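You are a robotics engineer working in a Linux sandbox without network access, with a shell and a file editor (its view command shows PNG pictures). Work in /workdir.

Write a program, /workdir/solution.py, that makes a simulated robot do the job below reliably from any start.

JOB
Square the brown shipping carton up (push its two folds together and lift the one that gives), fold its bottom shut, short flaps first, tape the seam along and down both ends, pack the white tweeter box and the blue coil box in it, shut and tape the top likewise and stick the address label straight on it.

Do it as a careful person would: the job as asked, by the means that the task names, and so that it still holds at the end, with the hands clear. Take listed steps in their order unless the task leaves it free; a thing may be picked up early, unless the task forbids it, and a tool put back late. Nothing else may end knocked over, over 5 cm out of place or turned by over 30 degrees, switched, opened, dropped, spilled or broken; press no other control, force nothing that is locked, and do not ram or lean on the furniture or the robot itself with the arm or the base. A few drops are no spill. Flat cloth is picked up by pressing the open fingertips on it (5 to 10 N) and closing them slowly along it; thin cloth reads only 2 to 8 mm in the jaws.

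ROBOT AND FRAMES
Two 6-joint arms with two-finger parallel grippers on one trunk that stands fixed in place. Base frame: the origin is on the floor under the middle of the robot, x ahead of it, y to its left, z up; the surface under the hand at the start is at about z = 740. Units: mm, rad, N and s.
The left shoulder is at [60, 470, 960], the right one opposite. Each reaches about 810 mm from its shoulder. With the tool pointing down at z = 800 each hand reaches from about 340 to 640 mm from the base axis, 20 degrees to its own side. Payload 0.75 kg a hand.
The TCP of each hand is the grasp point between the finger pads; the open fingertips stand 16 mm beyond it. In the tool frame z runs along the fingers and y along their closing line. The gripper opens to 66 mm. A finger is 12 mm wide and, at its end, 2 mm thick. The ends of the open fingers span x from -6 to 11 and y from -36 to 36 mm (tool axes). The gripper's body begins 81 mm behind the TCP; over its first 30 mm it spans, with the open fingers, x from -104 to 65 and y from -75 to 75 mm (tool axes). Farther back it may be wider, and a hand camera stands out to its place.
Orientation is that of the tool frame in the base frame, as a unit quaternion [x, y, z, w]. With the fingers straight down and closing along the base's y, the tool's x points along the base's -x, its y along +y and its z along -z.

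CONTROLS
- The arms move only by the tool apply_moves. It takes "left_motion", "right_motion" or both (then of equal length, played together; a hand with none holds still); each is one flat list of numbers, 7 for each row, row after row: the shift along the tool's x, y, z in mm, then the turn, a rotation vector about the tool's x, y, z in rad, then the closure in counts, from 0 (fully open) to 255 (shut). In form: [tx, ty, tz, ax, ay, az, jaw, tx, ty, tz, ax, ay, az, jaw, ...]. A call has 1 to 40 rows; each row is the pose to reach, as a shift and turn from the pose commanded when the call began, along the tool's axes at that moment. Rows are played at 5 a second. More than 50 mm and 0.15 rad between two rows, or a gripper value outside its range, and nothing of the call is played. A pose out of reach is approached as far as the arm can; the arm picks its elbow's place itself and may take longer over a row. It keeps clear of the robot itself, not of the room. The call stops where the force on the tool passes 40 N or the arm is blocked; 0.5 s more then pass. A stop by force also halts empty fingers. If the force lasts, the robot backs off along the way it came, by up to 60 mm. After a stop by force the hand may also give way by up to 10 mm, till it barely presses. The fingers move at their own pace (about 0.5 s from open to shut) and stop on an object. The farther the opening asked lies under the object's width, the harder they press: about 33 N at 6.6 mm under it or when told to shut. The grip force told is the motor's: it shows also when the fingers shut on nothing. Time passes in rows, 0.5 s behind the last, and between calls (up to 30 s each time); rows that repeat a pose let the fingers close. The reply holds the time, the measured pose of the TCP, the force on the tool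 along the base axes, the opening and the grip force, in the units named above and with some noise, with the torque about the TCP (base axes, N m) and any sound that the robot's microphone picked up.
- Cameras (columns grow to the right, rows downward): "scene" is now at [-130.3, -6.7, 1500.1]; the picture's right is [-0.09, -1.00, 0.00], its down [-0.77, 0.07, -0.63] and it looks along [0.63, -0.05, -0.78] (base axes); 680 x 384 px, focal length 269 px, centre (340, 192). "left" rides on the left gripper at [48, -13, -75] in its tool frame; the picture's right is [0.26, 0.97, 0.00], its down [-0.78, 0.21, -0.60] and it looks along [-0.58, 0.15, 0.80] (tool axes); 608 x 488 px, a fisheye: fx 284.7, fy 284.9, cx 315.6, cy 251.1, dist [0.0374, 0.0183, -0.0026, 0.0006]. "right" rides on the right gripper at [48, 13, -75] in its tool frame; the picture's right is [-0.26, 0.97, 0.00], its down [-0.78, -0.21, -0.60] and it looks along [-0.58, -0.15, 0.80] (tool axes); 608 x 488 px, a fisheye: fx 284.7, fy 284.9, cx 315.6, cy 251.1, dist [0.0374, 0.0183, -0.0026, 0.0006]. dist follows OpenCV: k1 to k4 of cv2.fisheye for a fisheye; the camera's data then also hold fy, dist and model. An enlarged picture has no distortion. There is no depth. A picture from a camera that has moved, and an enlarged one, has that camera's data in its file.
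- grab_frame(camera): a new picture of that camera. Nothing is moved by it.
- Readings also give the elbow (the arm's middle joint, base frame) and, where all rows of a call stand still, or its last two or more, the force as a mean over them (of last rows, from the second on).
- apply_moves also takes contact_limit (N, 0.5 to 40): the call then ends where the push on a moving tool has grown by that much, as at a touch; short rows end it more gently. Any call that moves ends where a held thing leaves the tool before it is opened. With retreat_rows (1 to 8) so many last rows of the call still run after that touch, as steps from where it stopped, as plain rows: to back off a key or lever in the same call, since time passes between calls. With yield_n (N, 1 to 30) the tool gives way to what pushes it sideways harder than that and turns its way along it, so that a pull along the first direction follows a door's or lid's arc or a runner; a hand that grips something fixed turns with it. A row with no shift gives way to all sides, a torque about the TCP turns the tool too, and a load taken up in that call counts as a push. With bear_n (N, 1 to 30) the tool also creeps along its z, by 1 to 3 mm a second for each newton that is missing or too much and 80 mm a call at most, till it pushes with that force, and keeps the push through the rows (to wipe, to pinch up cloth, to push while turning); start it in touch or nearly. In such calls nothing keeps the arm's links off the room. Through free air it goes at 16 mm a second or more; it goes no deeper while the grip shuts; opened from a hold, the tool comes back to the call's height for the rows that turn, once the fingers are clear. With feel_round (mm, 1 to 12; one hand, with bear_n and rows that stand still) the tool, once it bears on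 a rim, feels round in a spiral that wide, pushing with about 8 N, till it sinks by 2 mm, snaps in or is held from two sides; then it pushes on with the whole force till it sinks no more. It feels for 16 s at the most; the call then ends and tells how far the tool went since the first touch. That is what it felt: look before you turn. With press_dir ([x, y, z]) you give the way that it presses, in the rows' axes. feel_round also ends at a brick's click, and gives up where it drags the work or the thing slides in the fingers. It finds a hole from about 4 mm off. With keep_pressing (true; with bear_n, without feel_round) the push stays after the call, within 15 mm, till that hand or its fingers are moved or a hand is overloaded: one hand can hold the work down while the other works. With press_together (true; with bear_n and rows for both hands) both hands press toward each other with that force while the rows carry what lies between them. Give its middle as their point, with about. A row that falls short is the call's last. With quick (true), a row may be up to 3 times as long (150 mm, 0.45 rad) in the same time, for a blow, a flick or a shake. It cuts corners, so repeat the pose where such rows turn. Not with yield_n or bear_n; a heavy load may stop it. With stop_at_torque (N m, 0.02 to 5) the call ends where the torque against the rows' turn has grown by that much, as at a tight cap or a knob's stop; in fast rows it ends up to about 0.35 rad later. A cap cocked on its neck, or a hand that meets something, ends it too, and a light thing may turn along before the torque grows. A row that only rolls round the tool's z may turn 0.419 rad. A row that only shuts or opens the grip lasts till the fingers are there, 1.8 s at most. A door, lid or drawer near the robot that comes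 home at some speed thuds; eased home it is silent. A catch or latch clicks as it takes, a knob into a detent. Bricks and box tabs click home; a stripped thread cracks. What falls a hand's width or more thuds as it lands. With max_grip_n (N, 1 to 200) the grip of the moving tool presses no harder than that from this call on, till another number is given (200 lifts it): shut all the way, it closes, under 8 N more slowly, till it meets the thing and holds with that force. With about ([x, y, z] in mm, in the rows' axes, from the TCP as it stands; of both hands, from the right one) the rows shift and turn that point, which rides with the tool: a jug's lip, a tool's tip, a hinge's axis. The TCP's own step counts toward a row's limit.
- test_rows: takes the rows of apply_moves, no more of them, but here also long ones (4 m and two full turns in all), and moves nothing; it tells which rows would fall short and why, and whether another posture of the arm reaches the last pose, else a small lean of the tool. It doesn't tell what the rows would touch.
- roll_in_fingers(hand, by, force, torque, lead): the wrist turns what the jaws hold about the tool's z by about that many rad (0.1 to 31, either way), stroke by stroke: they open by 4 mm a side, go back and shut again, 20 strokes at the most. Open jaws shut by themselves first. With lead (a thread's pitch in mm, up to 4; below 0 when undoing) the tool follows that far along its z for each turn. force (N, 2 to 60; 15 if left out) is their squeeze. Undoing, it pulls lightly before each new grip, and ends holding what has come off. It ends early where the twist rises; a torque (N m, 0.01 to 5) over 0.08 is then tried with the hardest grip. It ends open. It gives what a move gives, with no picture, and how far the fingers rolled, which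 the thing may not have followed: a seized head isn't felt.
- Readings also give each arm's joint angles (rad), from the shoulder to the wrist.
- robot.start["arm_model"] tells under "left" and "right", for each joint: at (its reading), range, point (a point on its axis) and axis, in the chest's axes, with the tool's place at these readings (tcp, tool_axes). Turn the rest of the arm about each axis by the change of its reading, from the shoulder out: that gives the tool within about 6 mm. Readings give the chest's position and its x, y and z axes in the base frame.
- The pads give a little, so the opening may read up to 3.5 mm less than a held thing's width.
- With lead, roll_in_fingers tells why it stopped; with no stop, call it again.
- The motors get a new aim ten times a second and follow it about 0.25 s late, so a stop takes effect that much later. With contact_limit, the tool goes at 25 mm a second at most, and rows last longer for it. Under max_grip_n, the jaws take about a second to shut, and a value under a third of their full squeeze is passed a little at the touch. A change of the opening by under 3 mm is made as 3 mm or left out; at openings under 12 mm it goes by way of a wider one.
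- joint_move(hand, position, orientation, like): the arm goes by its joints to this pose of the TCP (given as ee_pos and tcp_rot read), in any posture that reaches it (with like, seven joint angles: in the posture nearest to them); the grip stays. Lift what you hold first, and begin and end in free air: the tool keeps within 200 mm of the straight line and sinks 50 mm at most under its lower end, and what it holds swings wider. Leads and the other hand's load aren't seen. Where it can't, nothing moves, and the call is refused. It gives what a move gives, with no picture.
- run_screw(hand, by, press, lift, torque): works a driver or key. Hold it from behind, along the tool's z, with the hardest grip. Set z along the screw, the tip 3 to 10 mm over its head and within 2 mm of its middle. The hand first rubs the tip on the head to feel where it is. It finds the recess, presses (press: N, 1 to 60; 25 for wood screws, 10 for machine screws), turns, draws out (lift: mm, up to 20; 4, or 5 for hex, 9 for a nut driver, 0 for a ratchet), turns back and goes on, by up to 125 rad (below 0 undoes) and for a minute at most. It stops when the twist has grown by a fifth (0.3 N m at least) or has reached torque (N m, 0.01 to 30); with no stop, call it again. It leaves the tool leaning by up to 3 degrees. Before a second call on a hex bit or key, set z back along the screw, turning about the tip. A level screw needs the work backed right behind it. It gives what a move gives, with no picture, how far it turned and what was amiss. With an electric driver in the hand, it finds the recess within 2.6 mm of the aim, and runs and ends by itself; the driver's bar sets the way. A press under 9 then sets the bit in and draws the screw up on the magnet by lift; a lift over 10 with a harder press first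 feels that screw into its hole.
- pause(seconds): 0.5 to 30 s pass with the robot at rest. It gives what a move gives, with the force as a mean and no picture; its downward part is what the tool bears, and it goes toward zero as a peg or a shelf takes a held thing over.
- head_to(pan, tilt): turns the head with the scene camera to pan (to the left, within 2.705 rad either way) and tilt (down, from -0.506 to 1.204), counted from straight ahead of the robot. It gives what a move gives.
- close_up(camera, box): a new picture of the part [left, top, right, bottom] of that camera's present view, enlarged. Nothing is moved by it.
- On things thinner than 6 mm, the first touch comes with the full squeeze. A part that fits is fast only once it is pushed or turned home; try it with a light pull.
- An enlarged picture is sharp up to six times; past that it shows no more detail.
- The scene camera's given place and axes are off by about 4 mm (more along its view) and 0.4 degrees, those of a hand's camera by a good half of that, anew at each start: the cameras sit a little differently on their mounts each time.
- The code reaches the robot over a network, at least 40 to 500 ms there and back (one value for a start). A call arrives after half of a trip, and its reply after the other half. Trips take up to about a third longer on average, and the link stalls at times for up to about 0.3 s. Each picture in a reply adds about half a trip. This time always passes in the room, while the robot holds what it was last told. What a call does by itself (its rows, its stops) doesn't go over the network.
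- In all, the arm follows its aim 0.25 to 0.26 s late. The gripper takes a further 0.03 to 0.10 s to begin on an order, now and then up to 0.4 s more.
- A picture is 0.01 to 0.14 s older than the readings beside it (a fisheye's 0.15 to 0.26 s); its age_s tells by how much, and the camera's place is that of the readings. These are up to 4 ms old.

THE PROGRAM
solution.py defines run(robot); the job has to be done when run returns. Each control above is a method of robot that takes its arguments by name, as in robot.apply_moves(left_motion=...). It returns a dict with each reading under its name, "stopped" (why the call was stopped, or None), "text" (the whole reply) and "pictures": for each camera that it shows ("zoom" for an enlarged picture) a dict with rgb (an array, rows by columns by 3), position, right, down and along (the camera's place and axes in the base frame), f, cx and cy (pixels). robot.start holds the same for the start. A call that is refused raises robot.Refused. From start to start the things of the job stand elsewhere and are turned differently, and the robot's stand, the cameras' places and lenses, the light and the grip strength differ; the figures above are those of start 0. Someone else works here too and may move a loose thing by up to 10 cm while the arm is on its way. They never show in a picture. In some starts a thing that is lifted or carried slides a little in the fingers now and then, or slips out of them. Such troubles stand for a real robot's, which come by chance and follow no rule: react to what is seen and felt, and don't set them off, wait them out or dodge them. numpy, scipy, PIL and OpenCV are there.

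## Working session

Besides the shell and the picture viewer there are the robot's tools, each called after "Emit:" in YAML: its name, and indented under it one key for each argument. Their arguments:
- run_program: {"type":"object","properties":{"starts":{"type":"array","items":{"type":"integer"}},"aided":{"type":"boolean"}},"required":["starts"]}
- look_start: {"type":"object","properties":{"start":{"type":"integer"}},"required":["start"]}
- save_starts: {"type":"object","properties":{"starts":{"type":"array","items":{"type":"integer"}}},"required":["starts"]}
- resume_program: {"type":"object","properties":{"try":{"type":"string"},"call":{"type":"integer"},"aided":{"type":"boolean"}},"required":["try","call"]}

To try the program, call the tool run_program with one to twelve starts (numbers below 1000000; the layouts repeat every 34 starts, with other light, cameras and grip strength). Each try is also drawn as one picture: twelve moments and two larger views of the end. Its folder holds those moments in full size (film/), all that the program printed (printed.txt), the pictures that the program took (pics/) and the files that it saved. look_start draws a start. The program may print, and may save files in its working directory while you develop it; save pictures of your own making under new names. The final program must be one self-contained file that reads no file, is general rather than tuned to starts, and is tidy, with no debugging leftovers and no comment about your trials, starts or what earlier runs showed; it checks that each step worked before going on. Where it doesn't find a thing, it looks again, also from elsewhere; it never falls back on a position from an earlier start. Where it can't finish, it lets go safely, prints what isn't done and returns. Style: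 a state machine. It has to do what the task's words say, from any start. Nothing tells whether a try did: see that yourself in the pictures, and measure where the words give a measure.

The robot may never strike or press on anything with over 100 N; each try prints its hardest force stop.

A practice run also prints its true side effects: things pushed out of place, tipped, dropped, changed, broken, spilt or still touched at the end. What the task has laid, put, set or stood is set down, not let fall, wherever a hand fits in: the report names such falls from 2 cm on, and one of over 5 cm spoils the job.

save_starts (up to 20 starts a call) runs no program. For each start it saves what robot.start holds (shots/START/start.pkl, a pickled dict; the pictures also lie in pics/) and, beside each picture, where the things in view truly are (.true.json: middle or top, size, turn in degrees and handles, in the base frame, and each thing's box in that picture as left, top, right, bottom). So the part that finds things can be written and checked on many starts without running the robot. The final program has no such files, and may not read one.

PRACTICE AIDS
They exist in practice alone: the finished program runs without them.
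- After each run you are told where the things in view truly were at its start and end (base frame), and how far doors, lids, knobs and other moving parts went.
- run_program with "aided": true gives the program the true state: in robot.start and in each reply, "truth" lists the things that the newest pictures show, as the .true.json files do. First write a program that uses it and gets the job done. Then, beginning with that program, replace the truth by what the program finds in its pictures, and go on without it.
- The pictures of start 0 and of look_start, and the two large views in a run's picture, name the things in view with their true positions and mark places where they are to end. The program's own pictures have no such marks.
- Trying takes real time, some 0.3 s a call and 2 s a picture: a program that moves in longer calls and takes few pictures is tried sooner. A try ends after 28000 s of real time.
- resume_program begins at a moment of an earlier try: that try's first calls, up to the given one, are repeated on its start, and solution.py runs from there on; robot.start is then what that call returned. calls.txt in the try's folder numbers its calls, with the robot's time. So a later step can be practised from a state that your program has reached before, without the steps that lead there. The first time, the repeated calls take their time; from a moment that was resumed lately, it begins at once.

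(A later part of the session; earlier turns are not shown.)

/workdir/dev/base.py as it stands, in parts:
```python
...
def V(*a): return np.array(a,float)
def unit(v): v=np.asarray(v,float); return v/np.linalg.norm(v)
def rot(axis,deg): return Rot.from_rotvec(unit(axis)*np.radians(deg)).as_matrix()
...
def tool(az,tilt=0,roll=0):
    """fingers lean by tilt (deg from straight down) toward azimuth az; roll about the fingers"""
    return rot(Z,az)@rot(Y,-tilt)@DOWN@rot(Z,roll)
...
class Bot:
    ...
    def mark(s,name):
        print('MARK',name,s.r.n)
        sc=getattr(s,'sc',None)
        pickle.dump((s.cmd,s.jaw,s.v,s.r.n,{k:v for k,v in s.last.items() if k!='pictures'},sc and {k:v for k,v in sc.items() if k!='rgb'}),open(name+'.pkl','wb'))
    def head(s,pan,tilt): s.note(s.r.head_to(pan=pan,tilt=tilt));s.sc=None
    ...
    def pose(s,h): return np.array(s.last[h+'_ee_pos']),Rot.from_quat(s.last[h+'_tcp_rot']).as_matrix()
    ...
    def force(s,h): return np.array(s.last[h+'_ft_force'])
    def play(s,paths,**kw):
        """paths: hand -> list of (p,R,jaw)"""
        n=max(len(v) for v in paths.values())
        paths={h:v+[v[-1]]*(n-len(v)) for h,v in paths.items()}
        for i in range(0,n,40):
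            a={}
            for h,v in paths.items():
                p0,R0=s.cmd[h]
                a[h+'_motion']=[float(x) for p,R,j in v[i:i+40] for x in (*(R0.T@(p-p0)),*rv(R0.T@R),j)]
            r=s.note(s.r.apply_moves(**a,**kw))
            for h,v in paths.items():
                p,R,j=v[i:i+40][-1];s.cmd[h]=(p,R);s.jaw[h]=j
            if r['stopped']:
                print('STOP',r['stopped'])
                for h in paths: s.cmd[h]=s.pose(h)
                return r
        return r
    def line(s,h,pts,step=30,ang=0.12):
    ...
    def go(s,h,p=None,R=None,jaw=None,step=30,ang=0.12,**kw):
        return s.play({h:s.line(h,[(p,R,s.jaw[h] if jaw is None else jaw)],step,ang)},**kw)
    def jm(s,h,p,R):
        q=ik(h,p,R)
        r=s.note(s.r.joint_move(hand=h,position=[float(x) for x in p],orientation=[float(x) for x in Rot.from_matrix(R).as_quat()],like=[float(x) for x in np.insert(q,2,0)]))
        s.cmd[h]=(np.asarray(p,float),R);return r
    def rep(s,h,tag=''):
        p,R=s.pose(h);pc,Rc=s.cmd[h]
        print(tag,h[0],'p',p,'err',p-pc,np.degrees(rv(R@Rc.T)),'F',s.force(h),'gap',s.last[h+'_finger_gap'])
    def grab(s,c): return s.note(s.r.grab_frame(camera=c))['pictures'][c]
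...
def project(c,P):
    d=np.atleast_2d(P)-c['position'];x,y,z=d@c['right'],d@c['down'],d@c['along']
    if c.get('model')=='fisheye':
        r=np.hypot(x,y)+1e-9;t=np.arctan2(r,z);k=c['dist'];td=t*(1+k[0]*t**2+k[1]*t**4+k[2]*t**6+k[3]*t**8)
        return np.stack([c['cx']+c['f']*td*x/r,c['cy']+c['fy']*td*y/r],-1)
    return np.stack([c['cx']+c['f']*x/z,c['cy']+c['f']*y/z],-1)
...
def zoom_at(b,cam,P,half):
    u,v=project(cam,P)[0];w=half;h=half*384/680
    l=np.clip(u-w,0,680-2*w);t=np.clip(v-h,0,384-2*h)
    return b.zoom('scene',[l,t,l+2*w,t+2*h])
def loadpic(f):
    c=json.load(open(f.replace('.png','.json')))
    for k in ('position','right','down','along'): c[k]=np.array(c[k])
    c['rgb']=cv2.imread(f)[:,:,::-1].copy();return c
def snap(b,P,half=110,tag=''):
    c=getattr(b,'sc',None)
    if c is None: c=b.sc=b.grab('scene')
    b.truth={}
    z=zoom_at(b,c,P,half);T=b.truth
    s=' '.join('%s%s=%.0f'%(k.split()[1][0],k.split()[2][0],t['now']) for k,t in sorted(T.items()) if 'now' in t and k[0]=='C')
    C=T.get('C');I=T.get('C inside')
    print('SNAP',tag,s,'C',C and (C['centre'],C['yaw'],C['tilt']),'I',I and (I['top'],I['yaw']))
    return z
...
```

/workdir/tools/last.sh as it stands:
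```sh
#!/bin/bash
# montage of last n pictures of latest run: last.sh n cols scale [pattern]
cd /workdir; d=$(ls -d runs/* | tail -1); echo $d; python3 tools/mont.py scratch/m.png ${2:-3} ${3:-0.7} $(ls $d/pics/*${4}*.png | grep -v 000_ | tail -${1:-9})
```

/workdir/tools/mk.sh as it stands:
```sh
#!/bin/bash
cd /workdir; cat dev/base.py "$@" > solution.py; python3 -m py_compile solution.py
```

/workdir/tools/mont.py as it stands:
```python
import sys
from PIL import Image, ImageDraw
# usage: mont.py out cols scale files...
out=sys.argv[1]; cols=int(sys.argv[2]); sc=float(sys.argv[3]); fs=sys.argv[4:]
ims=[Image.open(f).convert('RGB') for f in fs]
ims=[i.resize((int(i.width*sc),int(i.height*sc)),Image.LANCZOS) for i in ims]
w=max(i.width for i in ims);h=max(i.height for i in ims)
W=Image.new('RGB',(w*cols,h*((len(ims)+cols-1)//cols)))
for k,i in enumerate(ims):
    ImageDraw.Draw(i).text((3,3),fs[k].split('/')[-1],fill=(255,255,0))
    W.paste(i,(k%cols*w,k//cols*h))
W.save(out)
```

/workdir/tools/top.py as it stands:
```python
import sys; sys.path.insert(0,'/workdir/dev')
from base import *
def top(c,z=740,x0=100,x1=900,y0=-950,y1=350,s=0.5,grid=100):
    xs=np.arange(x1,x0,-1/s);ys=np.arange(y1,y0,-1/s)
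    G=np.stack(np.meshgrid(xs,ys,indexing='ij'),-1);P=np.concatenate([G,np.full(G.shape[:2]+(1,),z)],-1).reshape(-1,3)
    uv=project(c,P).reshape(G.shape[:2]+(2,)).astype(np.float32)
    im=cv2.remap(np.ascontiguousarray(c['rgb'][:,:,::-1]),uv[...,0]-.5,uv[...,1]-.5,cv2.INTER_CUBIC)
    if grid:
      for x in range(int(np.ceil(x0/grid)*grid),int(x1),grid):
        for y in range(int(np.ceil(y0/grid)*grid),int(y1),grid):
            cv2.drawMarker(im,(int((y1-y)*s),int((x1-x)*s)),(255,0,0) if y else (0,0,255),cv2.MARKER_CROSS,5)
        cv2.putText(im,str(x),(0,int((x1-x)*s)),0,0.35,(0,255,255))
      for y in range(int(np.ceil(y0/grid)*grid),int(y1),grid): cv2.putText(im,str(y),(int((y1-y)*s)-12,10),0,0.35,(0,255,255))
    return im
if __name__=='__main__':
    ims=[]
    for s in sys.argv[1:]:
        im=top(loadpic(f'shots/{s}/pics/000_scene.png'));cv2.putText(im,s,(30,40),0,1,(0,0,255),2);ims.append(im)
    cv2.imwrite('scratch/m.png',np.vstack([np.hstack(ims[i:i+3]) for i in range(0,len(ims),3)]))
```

View /workdir/scratch/m.png

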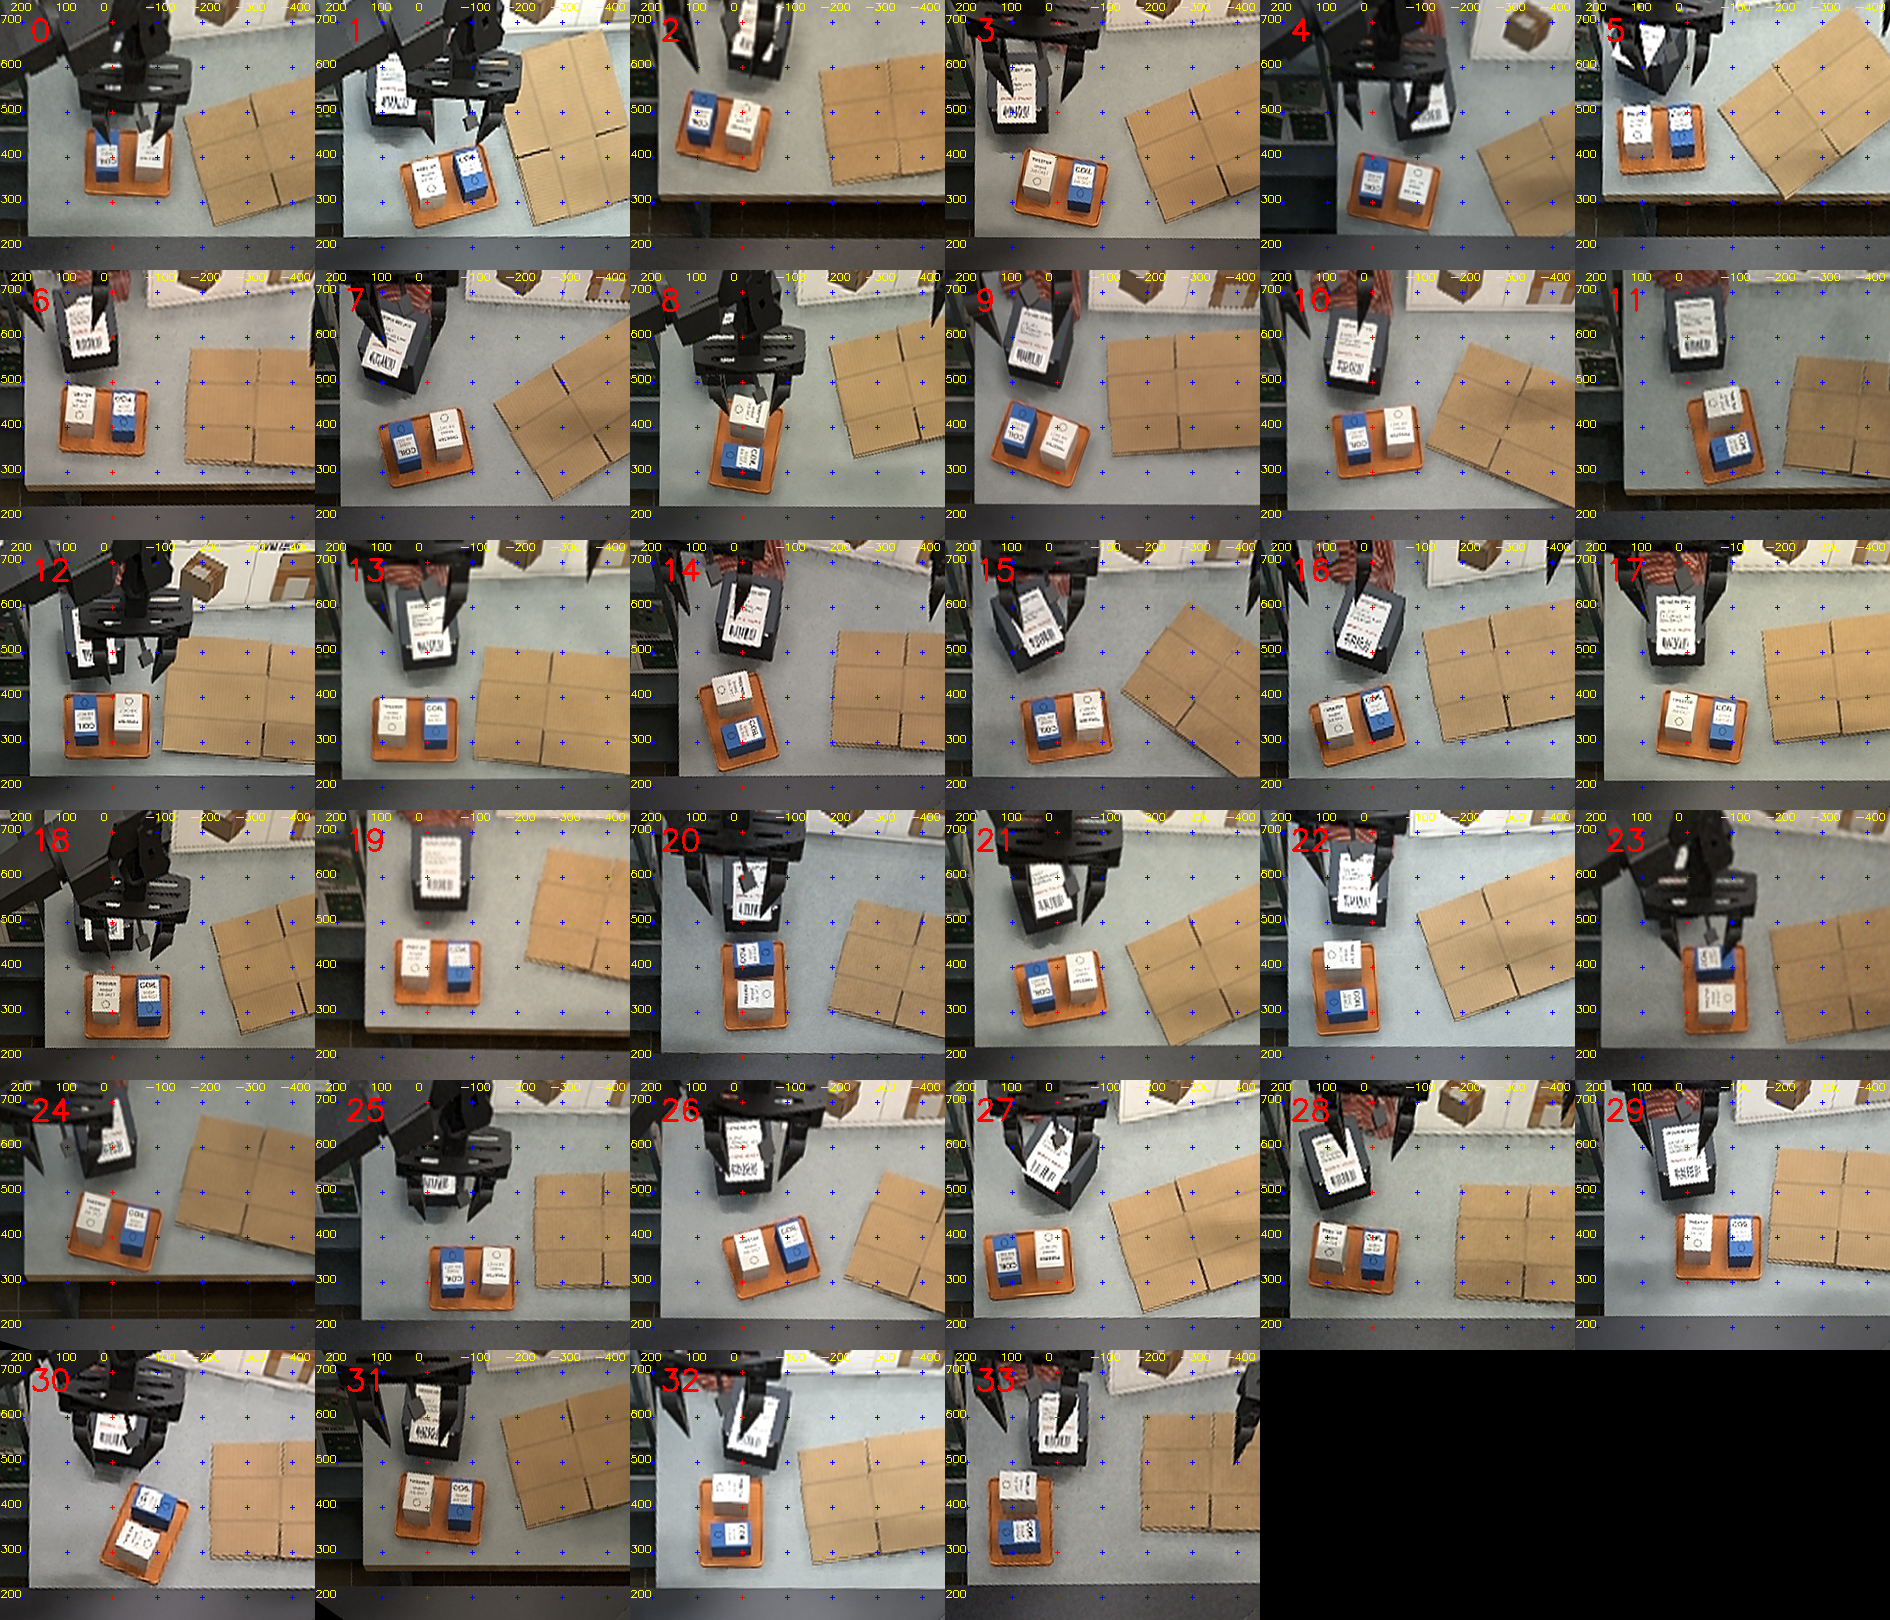

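```bash
cd /workdir
cat > dev/e6.py <<'E'
def jawof(g): return 255*(1-g/66)
def run(robot):
    b=Bot(robot);L,R='left','right'
    C=b.truth['C'];yaw=C['yaw'];u=rot(Z,yaw)@X;v=np.cross(Z,u);c=V(*C['centre'][:2],740)
    A=c-110*u;B=c+260*u;D=c+110*u
    b.head(-0.45,0.85)
    # shape pictures
    P=V(330,-160,1050);c0=b.grab('scene');b.sc=c0
    b.jm(L,V(300,250,1050),tool(-40,0))
    d=unit(P-c0['position']);s=unit(np.cross(d,Z));w=np.cross(d,s)
    for Rr,j in ((np.stack([-d,-s,w],1),0),(np.stack([-d,-s,w],1),255),(np.stack([s,-d,w],1),255)):
        if np.linalg.det(Rr)<0: Rr[:,1]*=-1
        b.jm(R,P,Rr);b.go(R,jaw=j);b.rep(R);zoom_at(b,c0,P-w*70,100)
    RL=tool(yaw,35,90)
    pl=A-6*u-16*RL[:,2]
    def right(tip,gam,g):
        Rr=rot(v,gam)@tool(yaw+90);cl=u*np.cos(np.radians(gam))-Z*np.sin(np.radians(gam))
        return tip-16*Rr[:,2]-cl*g/2,Rr,jawof(g)
    p,Rr,j=right(B+8*u+Z*100,18,46)
    b.jm(R,p,Rr);b.jm(L,pl+Z*140,RL);b.rep(L);b.rep(R)
    b.play({L:b.line(L,[(pl+Z*140,RL,255),(pl+Z*25,RL)]),R:b.line(R,[(p,Rr,j),right(B+8*u+Z*20,18,46)])})
    b.play({L:b.line(L,[(pl+Z*2,RL)],step=4),R:b.line(R,[right(B+8*u-Z*1,18,46)],step=4)})
    b.rep(L);b.rep(R);b.grab(L);b.grab(R)
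    b.play({R:b.line(R,[right(B-28*u,18,46)],step=6)})
    b.rep(L);b.rep(R);snap(b,c+70*u,110)
    def arc(th,push,dz=0):
        t=np.radians(th);return D+150*np.cos(t)*u+Z*(150*np.sin(t)+dz)-u*push
    for th,push in ((10,28),(20,26),(30,20),(45,14),(60,12),(75,12),(82,12)):
        b.play({R:b.line(R,[right(arc(th,push,-3),18+th*0.1,46)],step=8)})
        b.rep(R,th);snap(b,c+70*u+Z*50,110)
    b.v=dict(u=u,c=c,yaw=yaw);b.mark('up')
    b.play({R:b.line(R,[right(arc(82,12,-25),26,36)],step=4)});b.rep(R);snap(b,c+70*u+Z*50,110)
    b.go(L,pl-u*60+Z*120+v*0);b.jm(L,V(250,200,1000),tool(-40,20));snap(b,c+70*u+Z*50,110)
    for th in (95,110,125,135,120,105,90):
        b.play({R:b.line(R,[right(arc(th,8,-25),26,36)],step=8)})
        b.rep(R,th);snap(b,c+Z*50,110)
    b.go(R,b.cmd[R][0]+Z*60,step=6);snap(b,c+Z*50,110)
    b.mark('sq')
E
tools/mk.sh dev/e6.py
```

```text
(no output)
```

Emit:
run_program:
  starts: [27]
  aided: true

```text
start 27: the program ran to its end; ended at 59 s after 55 calls; force stops 6, the hardest at 45 N; side effects: ship carton back is still touched; ship carton right is still touched; picture: runs/010_start27/film.png
truly, at the start (base frame, mm): brown shipping carton middle [383.0, -249.0, 742.0], turned -73.0 degrees; white tweeter box middle [339.0, 22.0, 769.0], turned 93.0 degrees; brown shipping carton inside top [340.0, -262.0, 818.0], turned -73.0 degrees; blue coil box middle [330.0, 111.0, 765.0], turned 97.0 degrees; address label middle [507.0, 14.0, 815.0], turned -123.0 degrees; orange parts tray middle [335.0, 66.0, 746.0], turned 95.0 degrees; label feeder middle [529.0, -1.0, 777.0], turned -123.0 degrees; brown shipping carton back wall middle [427.0, -392.0, 751.0], turned to 178.0 degrees (shut 90.0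, open 0.0); brown shipping carton back top flap middle [512.0, -365.0, 751.0], turned to 0.0 degrees (shut 90.0, open 0.0); brown shipping carton back bottom flap middle [343.0, -418.0, 751.0], turned to 0.0 degrees (shut 90.0, open 0.0); brown shipping carton left top flap middle [453.0, -190.0, 748.0], turned to 0.0 degrees (shut 90.0, open 0.0); brown shipping carton left wall middle [372.0, -215.0, 748.0], turned to 2.0 degrees (shut 90.0, open 0.0); brown shipping carton front top flap middle [467.0, -222.0, 742.0], turned to 0.0 degrees (shut 90.0, open 0.0); brown shipping carton front bottom flap middle [298.0, -275.0, 742.0], turned to 0.0 degrees (shut 90.0, open 0.0); red tape gun middle [460.0, -595.0, 769.0], turned 10.0 degrees; brown shipping carton left bottom flap middle [291.0, -241.0, 748.0], turned to 0.0 degrees (shut 90.0, open 0.0)
truly, at the end (base frame, mm): brown shipping carton middle [350.0, -192.0, 812.0], turned -70.0 degrees; white tweeter box middle [339.0, 23.0, 769.0], turned 92.0 degrees; brown shipping carton inside top [294.0, -161.0, 873.0], turned -70.0 degrees; blue coil box middle [330.0, 111.0, 765.0], turned 97.0 degrees; address label middle [507.0, 14.0, 815.0], turned -123.0 degrees; brown shipping carton back wall middle [389.0, -297.0, 912.0], turned to 178.0 degrees (shut 90.0, open 0.0); brown shipping carton right bottom flap middle [319.0, -354.0, 932.0], turned to -0.0 degrees (shut 90.0, open 0.0); brown shipping carton back top flap middle [473.0, -268.0, 910.0], turned to 0.0 degrees (shut 90.0, open 0.0); brown shipping carton back bottom flap middle [304.0, -325.0, 915.0], turned to 0.0 degrees (shut 90.0, open 0.0); brown shipping carton front top flap middle [434.0, -164.0, 809.0], turned to 0.8 degrees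 (shut 90.0, open 0.0); brown shipping carton front bottom flap middle [266.0, -221.0, 814.0], turned to -0.0 degrees (shut 90.0, open 0.0); brown shipping carton left wall middle [339.0, -163.0, 795.0], turned to 2.0 degrees (shut 90.0, open 0.0); brown shipping carton left top flap middle [420.0, -135.0, 792.0], turned to -0.5 degrees (shut 90.0, open 0.0); brown shipping carton left bottom flap middle [259.0, -190.0, 797.0], turned to 0.0 degrees (shut 90.0, open 0.0); orange parts tray middle [335.0, 66.0, 746.0], turned 95.0 degrees; red tape gun middle [463.0, -615.0, 769.0], turned 8.0 degrees
truly, parts that move: brown shipping carton back wall turns from 90 (shut) to 0 (open) degrees: 178 at the start, 178 to 178 on the way, 178 at the end; brown shipping carton back top flap turns from 90 (shut) to 0 (open) degrees: 0 at the start, 0 to 0 on the way, 0 at the end; brown shipping carton back bottom flap turns from 90 (shut) to 0 (open) degrees: 0 at the start, 0 to 0 on the way, 0 at the end; brown shipping carton left top flap turns from 90 (shut) to 0 (open) degrees: 0 at the start, -0.5 to 0 on the way, -0.5 at the end; brown shipping carton left wall turns from 90 (shut) to 0 (open) degrees: 2 at the start, 2 to 2 on the way, 2 at the end; brown shipping carton front top flap turns from 90 (shut) to 0 (open) degrees: 0 at the start, -1.2 to 0.8 on the way, 0.8 at the end; brown shipping carton front bottom flap turns from 90 (shut) to 0 (open) degrees: 0 at the start, 0 to 0 on the way, -0 at the end; brown shipping carton left bottom flap turns from 90 (shut) to 0 (open) degrees: 0 at the start, 0 to 0 on the way, 0 at the end
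NAP  bb=0 bt=0 bw=178 fb=0 ft=0 lb=0 lt=0 lw=2 rb=-0 rw=2 C ([376.0, -220.0, 809.0], -72.0, 38) I ([319.0, -189.0, 869.0], -72.0)
95 r p [ 418.6 -324.1  913.4] err [12.3  1.2 26.7] [ 2.4 -2.6 -2.8] F [ 6.3 -8.  28.8] gap 46.1
SNAP  bb=0 bt=0 bw=178 fb=0 ft=0 lb=0 lt=0 lw=2 rb=-0 rw=2 C ([369.0, -175.0, 804.0], -73.0, 35) I ([313.0, -147.0, 867.0], -73.0)
STOP stopped in row 5 (right hand): the force on the tool passed its limit at 40 N (the readings are from after the stop); the commanded pose is now the measured one
110 r p [ 410.3 -299.6  908.3] err [0. 0. 0.] [0. 0. 0.] F [-3.9 -5.   4.9] gap 46.1
SNAP  bb=0 bt=0 bw=178 fb=0 ft=-0 lb=0 lt=0 lw=2 rb=-0 rw=2 C ([359.0, -147.0, 802.0], -73.0, 33) I ([304.0, -120.0, 866.0], -73.0)
STOP stopped in row 5 (right hand): the force on the tool passed its limit at 45 N (the readings are from after the stop); the commanded pose is now the measured one
125 r p [ 412.5 -298.2  909.9] err [0. 0. 0.] [0. 0. 0.] F [-2.3 -3.9  4.7] gap 45.7
SNAP  bb=0 bt=0 bw=178 fb=0 ft=-0 lb=0 lt=0 lw=2 rb=-0 rw=2 C ([359.0, -147.0, 802.0], -73.0, 34) I ([304.0, -119.0, 866.0], -73.0)
STOP stopped in row 5 (right hand): the force on the tool passed its limit at 44 N (the readings are from after the stop); the commanded pose is now the measured one
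135 r p [ 414.4 -297.1  911.4] err [0. 0. 0.] [0. 0. 0.] F [-1.1 -3.4  4.3] gap 44.9
SNAP  bb=0 bt=0 bw=178 fb=-0 ft=-1 lb=0 lt=0 lw=2 rb=-0 rw=2 C ([359.0, -146.0, 803.0], -73.0, 34) I ([304.0, -118.0, 866.0], -73.0)
STOP stopped in row 6 (right hand): the force on the tool passed its limit at 44 N (the readings are from after the stop); the commanded pose is now the measured one
120 r p [ 414.1 -295.3  914.5] err [0. 0. 0.] [0. 0. 0.] F [-2.4 -3.9  5.4] gap 43.0
SNAP  bb=0 bt=0 bw=178 fb=-0 ft=-1 lb=0 lt=0 lw=2 rb=-0 rw=2 C ([359.0, -145.0, 803.0], -73.0, 34) I ([304.0, -117.0, 867.0], -73.0)
105 r p [ 413.  -298.4  911. ] err [14.2  2.3 28.8] [ 3.  -3.  -4.9] F [-10.1 -10.3  22.9] gap 45.4
SNAP  bb=0 bt=0 bw=178 fb=-0 ft=-1 lb=0 lt=0 lw=2 rb=-0 rw=2 C ([358.0, -145.0, 802.0], -73.0, 33) I ([304.0, -117.0, 867.0], -73.0)
90 r p [ 412.2 -323.6  900.6] err [ 2.1 14.2 13.3] [ 2.8 -0.7 -2.6] F [-11.2   4.7   8.2] gap 48.3
SNAP  bb=0 bt=0 bw=178 fb=-0 ft=-0 lb=0 lt=0 lw=2 rb=-0 rw=2 C ([352.0, -167.0, 799.0], -72.0, 31) I ([298.0, -143.0, 865.0], -72.0)
SNAP  bb=0 bt=0 bw=178 fb=-0 ft=1 lb=0 lt=-0 lw=2 rb=-0 rw=2 C ([350.0, -192.0, 812.0], -70.0, 39) I ([294.0, -160.0, 873.0], -70.0)
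MARK sq 55
```

```bash
cd /workdir; d=$(ls -d runs/* | tail -1); head -24 $d/printed.txt | cut -c1-150; tools/last.sh 28 5 0.55 zoom
```

```text
 r p [ 330.8 -162.2 1044.4] err [ 0.8 -2.2 -5.6] [-0.8  0.2 -0. ] F [-17.4 -13.6  -7.6] gap 66.0
 r p [ 331.  -161.6 1044.8] err [ 1.  -1.6 -5.2] [-0.7  0.3 -0.3] F [-12.7  -8.7  -4.2] gap 0.0
 r p [ 330.6 -161.  1044.8] err [ 0.6 -1.  -5.2] [-0.8  0.5 -0.4] F [-14.   -8.7  -4.8] gap 0.0
 l p [ 345.7 -123.4  881. ] err [ -0.7   5.9 -12.1] [1.5 0.7 0.1] F [-11.   21.8   1.2] gap 66.0
 r p [ 452.3 -487.8  848. ] err [ -4.1   1.3 -14.3] [0.5 2.3 0.1] F [16.4 -2.4 -3.5] gap 0.0
 l p [ 344.8 -126.3  755.9] err [-1.6  3.   0.8] [0.6 0.4 0. ] F [-14.2  26.6  16.9] gap 0.0
 r p [ 456.5 -488.1  764.1] err [0.1 1.  2.8] [0.  0.2 0.2] F [-0.9  0.2 12.6] gap 45.2
 l p [ 344.9 -126.6  755.9] err [-1.5  2.7  0.8] [0.5 0.4 0. ] F [-11.7  21.6  14.9] gap 0.0
 r p [ 451.6 -472.3  764.1] err [  5.7 -17.6   1.8] [-0.9 -0.7 -0.8] F [ 13.3 -15.8   9.5] gap 46.9
SNAP  bb=0 bt=0 bw=178 fb=0 ft=0 lb=0 lt=0 lw=2 rb=-0 rw=2 C ([381.0, -243.0, 742.0], -73.0, 0) I ([339.0, -257.0, 819.0], -73.0)
10 r p [ 447.2 -471.4  774. ] err [  1.9 -18.5 -11.7] [-1.7  0.2 -0.8] F [ 17.6 -16.6  -7.9] gap 48.1
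SNAP  bb=0 bt=0 bw=178 fb=0 ft=0 lb=0 lt=0 lw=2 rb=-0 rw=2 C ([380.0, -243.0, 745.0], -73.0, 2) I ([337.0, -254.0, 822.0], -73.0)
20 r p [ 443.8 -470.4  799.1] err [ -0.3 -21.7 -12.1] [-1.8  0.4 -0.9] F [  7.8 -17.7  -5.2] gap 48.5
SNAP  bb=0 bt=0 bw=178 fb=0 ft=0 lb=0 lt=0 lw=2 rb=-0 rw=2 C ([379.0, -243.0, 752.0], -74.0, 5) I ([334.0, -248.0, 828.0], -74.0)
30 r p [ 441.6 -468.2  823.1] err [ -1.1 -24.  -12.1] [-2.   0.7 -1.5] F [  2.7 -17.8  -5.6] gap 48.5
SNAP  bb=0 bt=0 bw=178 fb=0 ft=0 lb=0 lt=0 lw=2 rb=-0 rw=2 C ([378.0, -242.0, 759.0], -74.0, 9) I ([332.0, -243.0, 835.0], -74.0)
45 r p [ 439.4 -460.8  857.4] err [  1.7 -33.   -9.2] [-3.  -0.5 -1.6] F [  6.4 -24.1   0. ] gap 49.0
SNAP  bb=0 bt=0 bw=178 fb=0 ft=0 lb=0 lt=0 lw=2 rb=-0 rw=2 C ([378.0, -240.0, 769.0], -74.0, 14) I ([329.0, -234.0, 843.0], -74.0)
STOP stopped in row 5 (right hand): the force on the tool passed its limit at 40 N (the readings are from after the stop); the commanded pose is now t
60 r p [ 436.9 -456.   882.9] err [0. 0. 0.] [0. 0. 0.] F [-3.7 -0.4  0. ] gap 48.5
SNAP  bb=0 bt=0 bw=178 fb=0 ft=0 lb=0 lt=0 lw=2 rb=-0 rw=2 C ([377.0, -239.0, 776.0], -74.0, 18) I ([327.0, -228.0, 849.0], -74.0)
75 r p [ 430.8 -388.8  913.4] err [ 11.9 -22.2   7.2] [-1.1 -2.6 -2.2] F [ 13.9 -20.4  12.8] gap 48.6
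SNAP  bb=0 bt=0 bw=178 fb=0 ft=0 lb=0 lt=0 lw=2 rb=-0 rw=2 C ([377.0, -226.0, 801.0], -73.0, 33) I ([322.0, -200.0, 866.0], -73.0)
82 r p [ 425.9 -366.5  920. ] err [ 12.1 -16.8   9.9] [-0.4 -2.4 -2. ] F [ 18.3 -17.3  16.9] gap 48.5
runs/010_start27
```

View /workdir/scratch/m.png

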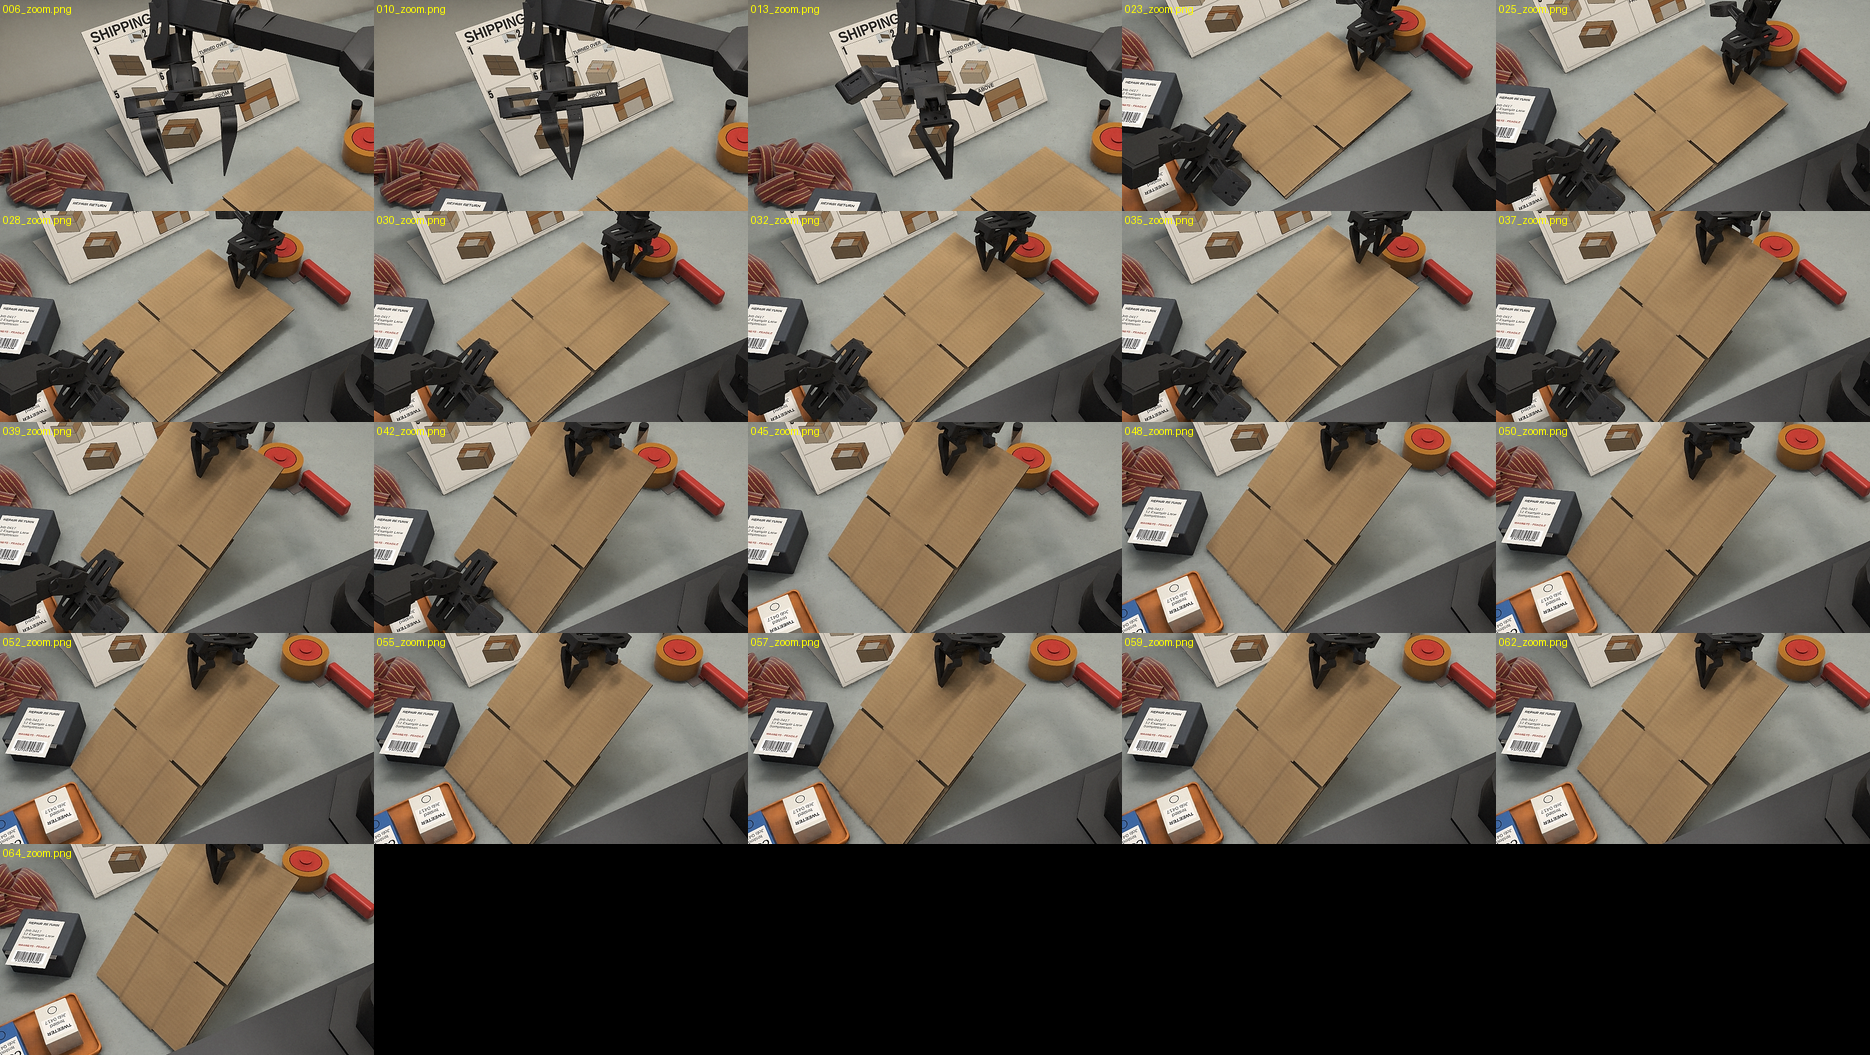

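```bash
cd /workdir
python3 - <<'E'
import sys; sys.path.insert(0,'/workdir/tools')
from top import *
P=V(330.8,-161.6,1044.6);ims=[]
for f,mode in (('006',0),('010',0),('013',1)):
    c=loadpic(f'runs/010_start27/pics/{f}_zoom.png')
    d=unit(V(330,-160,1050)-c['position']);s=unit(np.cross(d,Z));w=np.cross(d,s)
    k=3.2;a=np.arange(-115,115,1/k);bb=np.arange(-200,40,1/k)
    G=P+a[None,:,None]*s+bb[:,None,None]*w
    uv=project(c,G.reshape(-1,3)).reshape(G.shape[:2]+(2,)).astype(np.float32)
    im=cv2.remap(np.ascontiguousarray(c['rgb'][:,:,::-1]),uv[...,0]-.5,uv[...,1]-.5,cv2.INTER_CUBIC)
    im=(255*(im/255.)**0.6).astype(np.uint8)
    for x in range(-100,101,20):
        cv2.putText(im,str(x),(int((x+115)*k)-10,12),0,0.35,(0,255,255))
        for z in range(-180,40,20):
            cv2.drawMarker(im,(int((x+115)*k),int((z+200)*k)),(0,0,255),cv2.MARKER_CROSS,5);cv2.putText(im,str(z),(0,int((z+200)*k)),0,0.35,(0,255,255))
    ims.append(im)
cv2.imwrite('scratch/m.png',np.hstack(ims[1:]))
E
```

```text
(no output)
```

View /workdir/scratch/m.png

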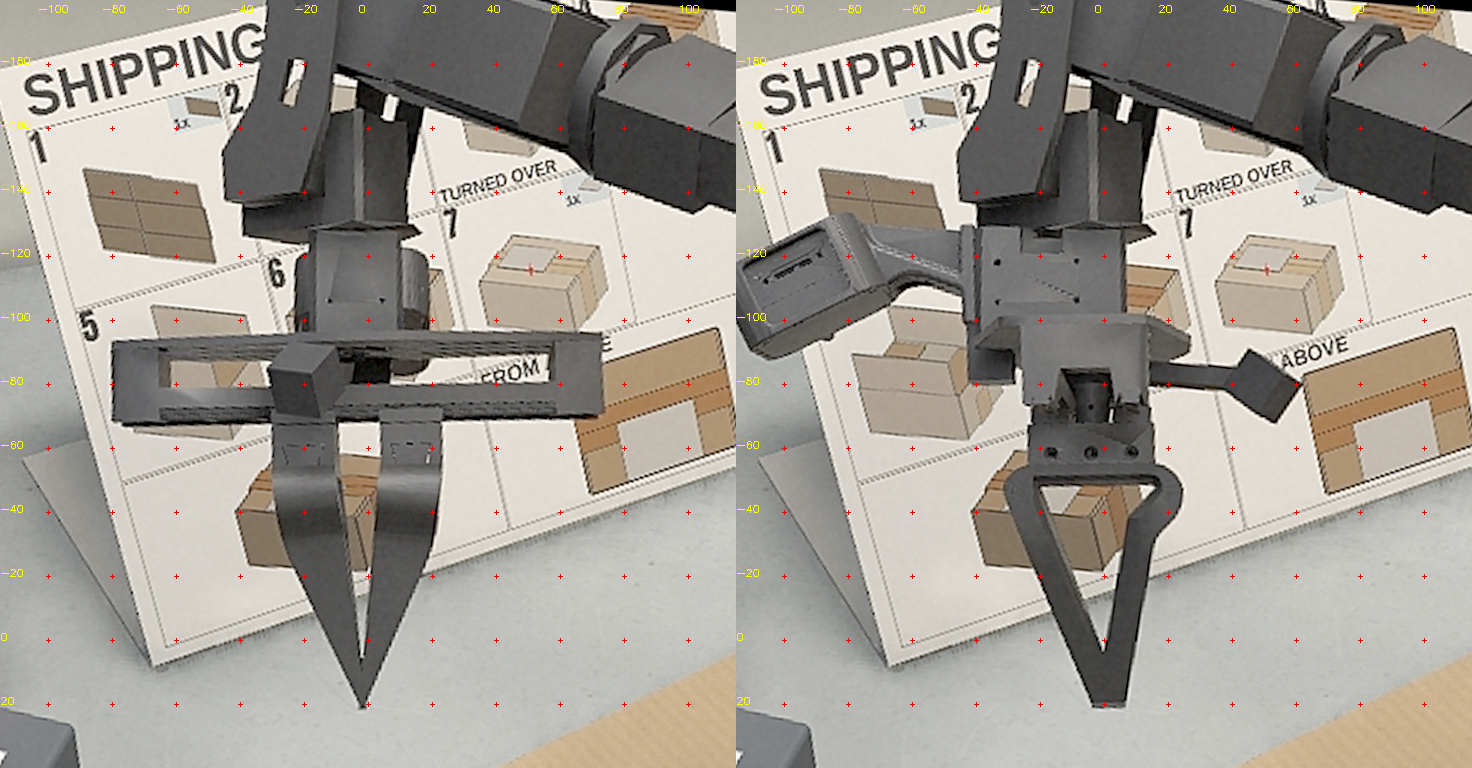

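```bash
cd /workdir
cat > dev/e7.py <<'E'
def run(robot):
    b=Bot(robot);L,R='left','right'
    C=b.truth['C'];yaw=C['yaw'];u=rot(Z,yaw)@X;v=np.cross(Z,u);c=V(*C['centre'][:2],740)
    A=c-110*u;B=c+260*u;D=c+110*u
    b.head(-0.45,0.85)
    RL=tool(yaw,30)
    pl=A-8*u-16*RL[:,2]+Z*3
    def right(tip,gam):
        Rr=rot(v,gam)@tool(yaw+90)
        return tip-16*Rr[:,2],Rr,255
    p,Rr,j=right(B+10*u+Z*100,0)
    b.jm(R,p,Rr);b.jm(L,pl+Z*140,RL)
    b.play({L:b.line(L,[(pl+Z*140,RL,255),(pl+Z*25,RL)]),R:b.line(R,[(p,Rr,j),right(B+10*u+Z*20,0)])})
    b.play({L:b.line(L,[(pl-Z*3,RL)],step=4),R:b.line(R,[right(B+10*u-Z*3,0)],step=4)})
    b.rep(L);b.rep(R)
    def sw(be,push,gam=0):
        t=np.radians(be);return right(A+(370-push)*(np.cos(t)*u+np.sin(t)*Z),gam)
    pop=False
    for push in (14,19,24,29,34):
        for be in (0,4,7,10,13,16,19):
            b.play({R:b.line(R,[sw(be,push)],step=5)})
            p,Rr=b.pose(R);t=p+16*Rr[:,2];d=np.linalg.norm(t-A)
            print(push,be,'d %.1f'%d,b.force(R),end='|')
            if d<370-push*0.7: pop=True;break
        print()
        if pop: break
        b.play({R:b.line(R,[sw(be,push) for be in (13,7,0)],step=10)})
    snap(b,c+70*u+Z*50,110)
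    def arc(th,push,dz=0):
        t=np.radians(th);return D+150*np.cos(t)*u+Z*(150*np.sin(t)+dz)-u*push
    for th,gam in ((50,-5),(65,-20),(74,-30)):
        b.play({R:b.line(R,[right(arc(th,8,-3),gam)],step=8)})
        b.rep(R,th);snap(b,c+70*u+Z*50,110)
    b.v=dict(u=u,c=c,yaw=yaw);b.mark('up')
    b.play({R:b.line(R,[right(arc(74,10,-18),-30)],step=4)});b.rep(R);snap(b,c+70*u+Z*50,110)
    b.go(L,pl-u*20+Z*20,step=5);b.go(L,pl-u*120+Z*120);snap(b,c+70*u+Z*50,110)
    b.jm(L,V(250,250,1000),tool(-40,20))
    for th in (95,110,125,135,120,105,90):
        b.play({R:b.line(R,[right(arc(th,6,-16),-30)],step=8)})
        b.rep(R,th);snap(b,c+Z*50,110)
    b.go(R,b.cmd[R][0]+Z*60,step=6);snap(b,c+Z*50,110)
    b.mark('sq')
E
python3 - <<'E'
s=open('/workdir/dev/base.py').read()
s=s.replace("""if 'now' in t and k[0]=='C')""","""if 'now' in t and k[0]=='C' and (abs(t['now'])>1.5 and k!='C back wall'))
    if 'C back wall' in T: s+=' th=%.0f'%(180-T['C back wall']['now'])""")
s=s.replace("""'C',C and (C['centre'],C['yaw'],C['tilt']),'I',I and (I['top'],I['yaw']))""","""'C',C and ([int(x) for x in C['centre']],int(C['yaw']),C['tilt']),'I',I and [int(x) for x in I['top']])""")
s=s.replace("print('STOP',r['stopped'])","print('STOP',r['stopped'][:90])")
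open('/workdir/dev/base.py','w').write(s)
E
tools/mk.sh dev/e7.py
```

```text
(no output)
```

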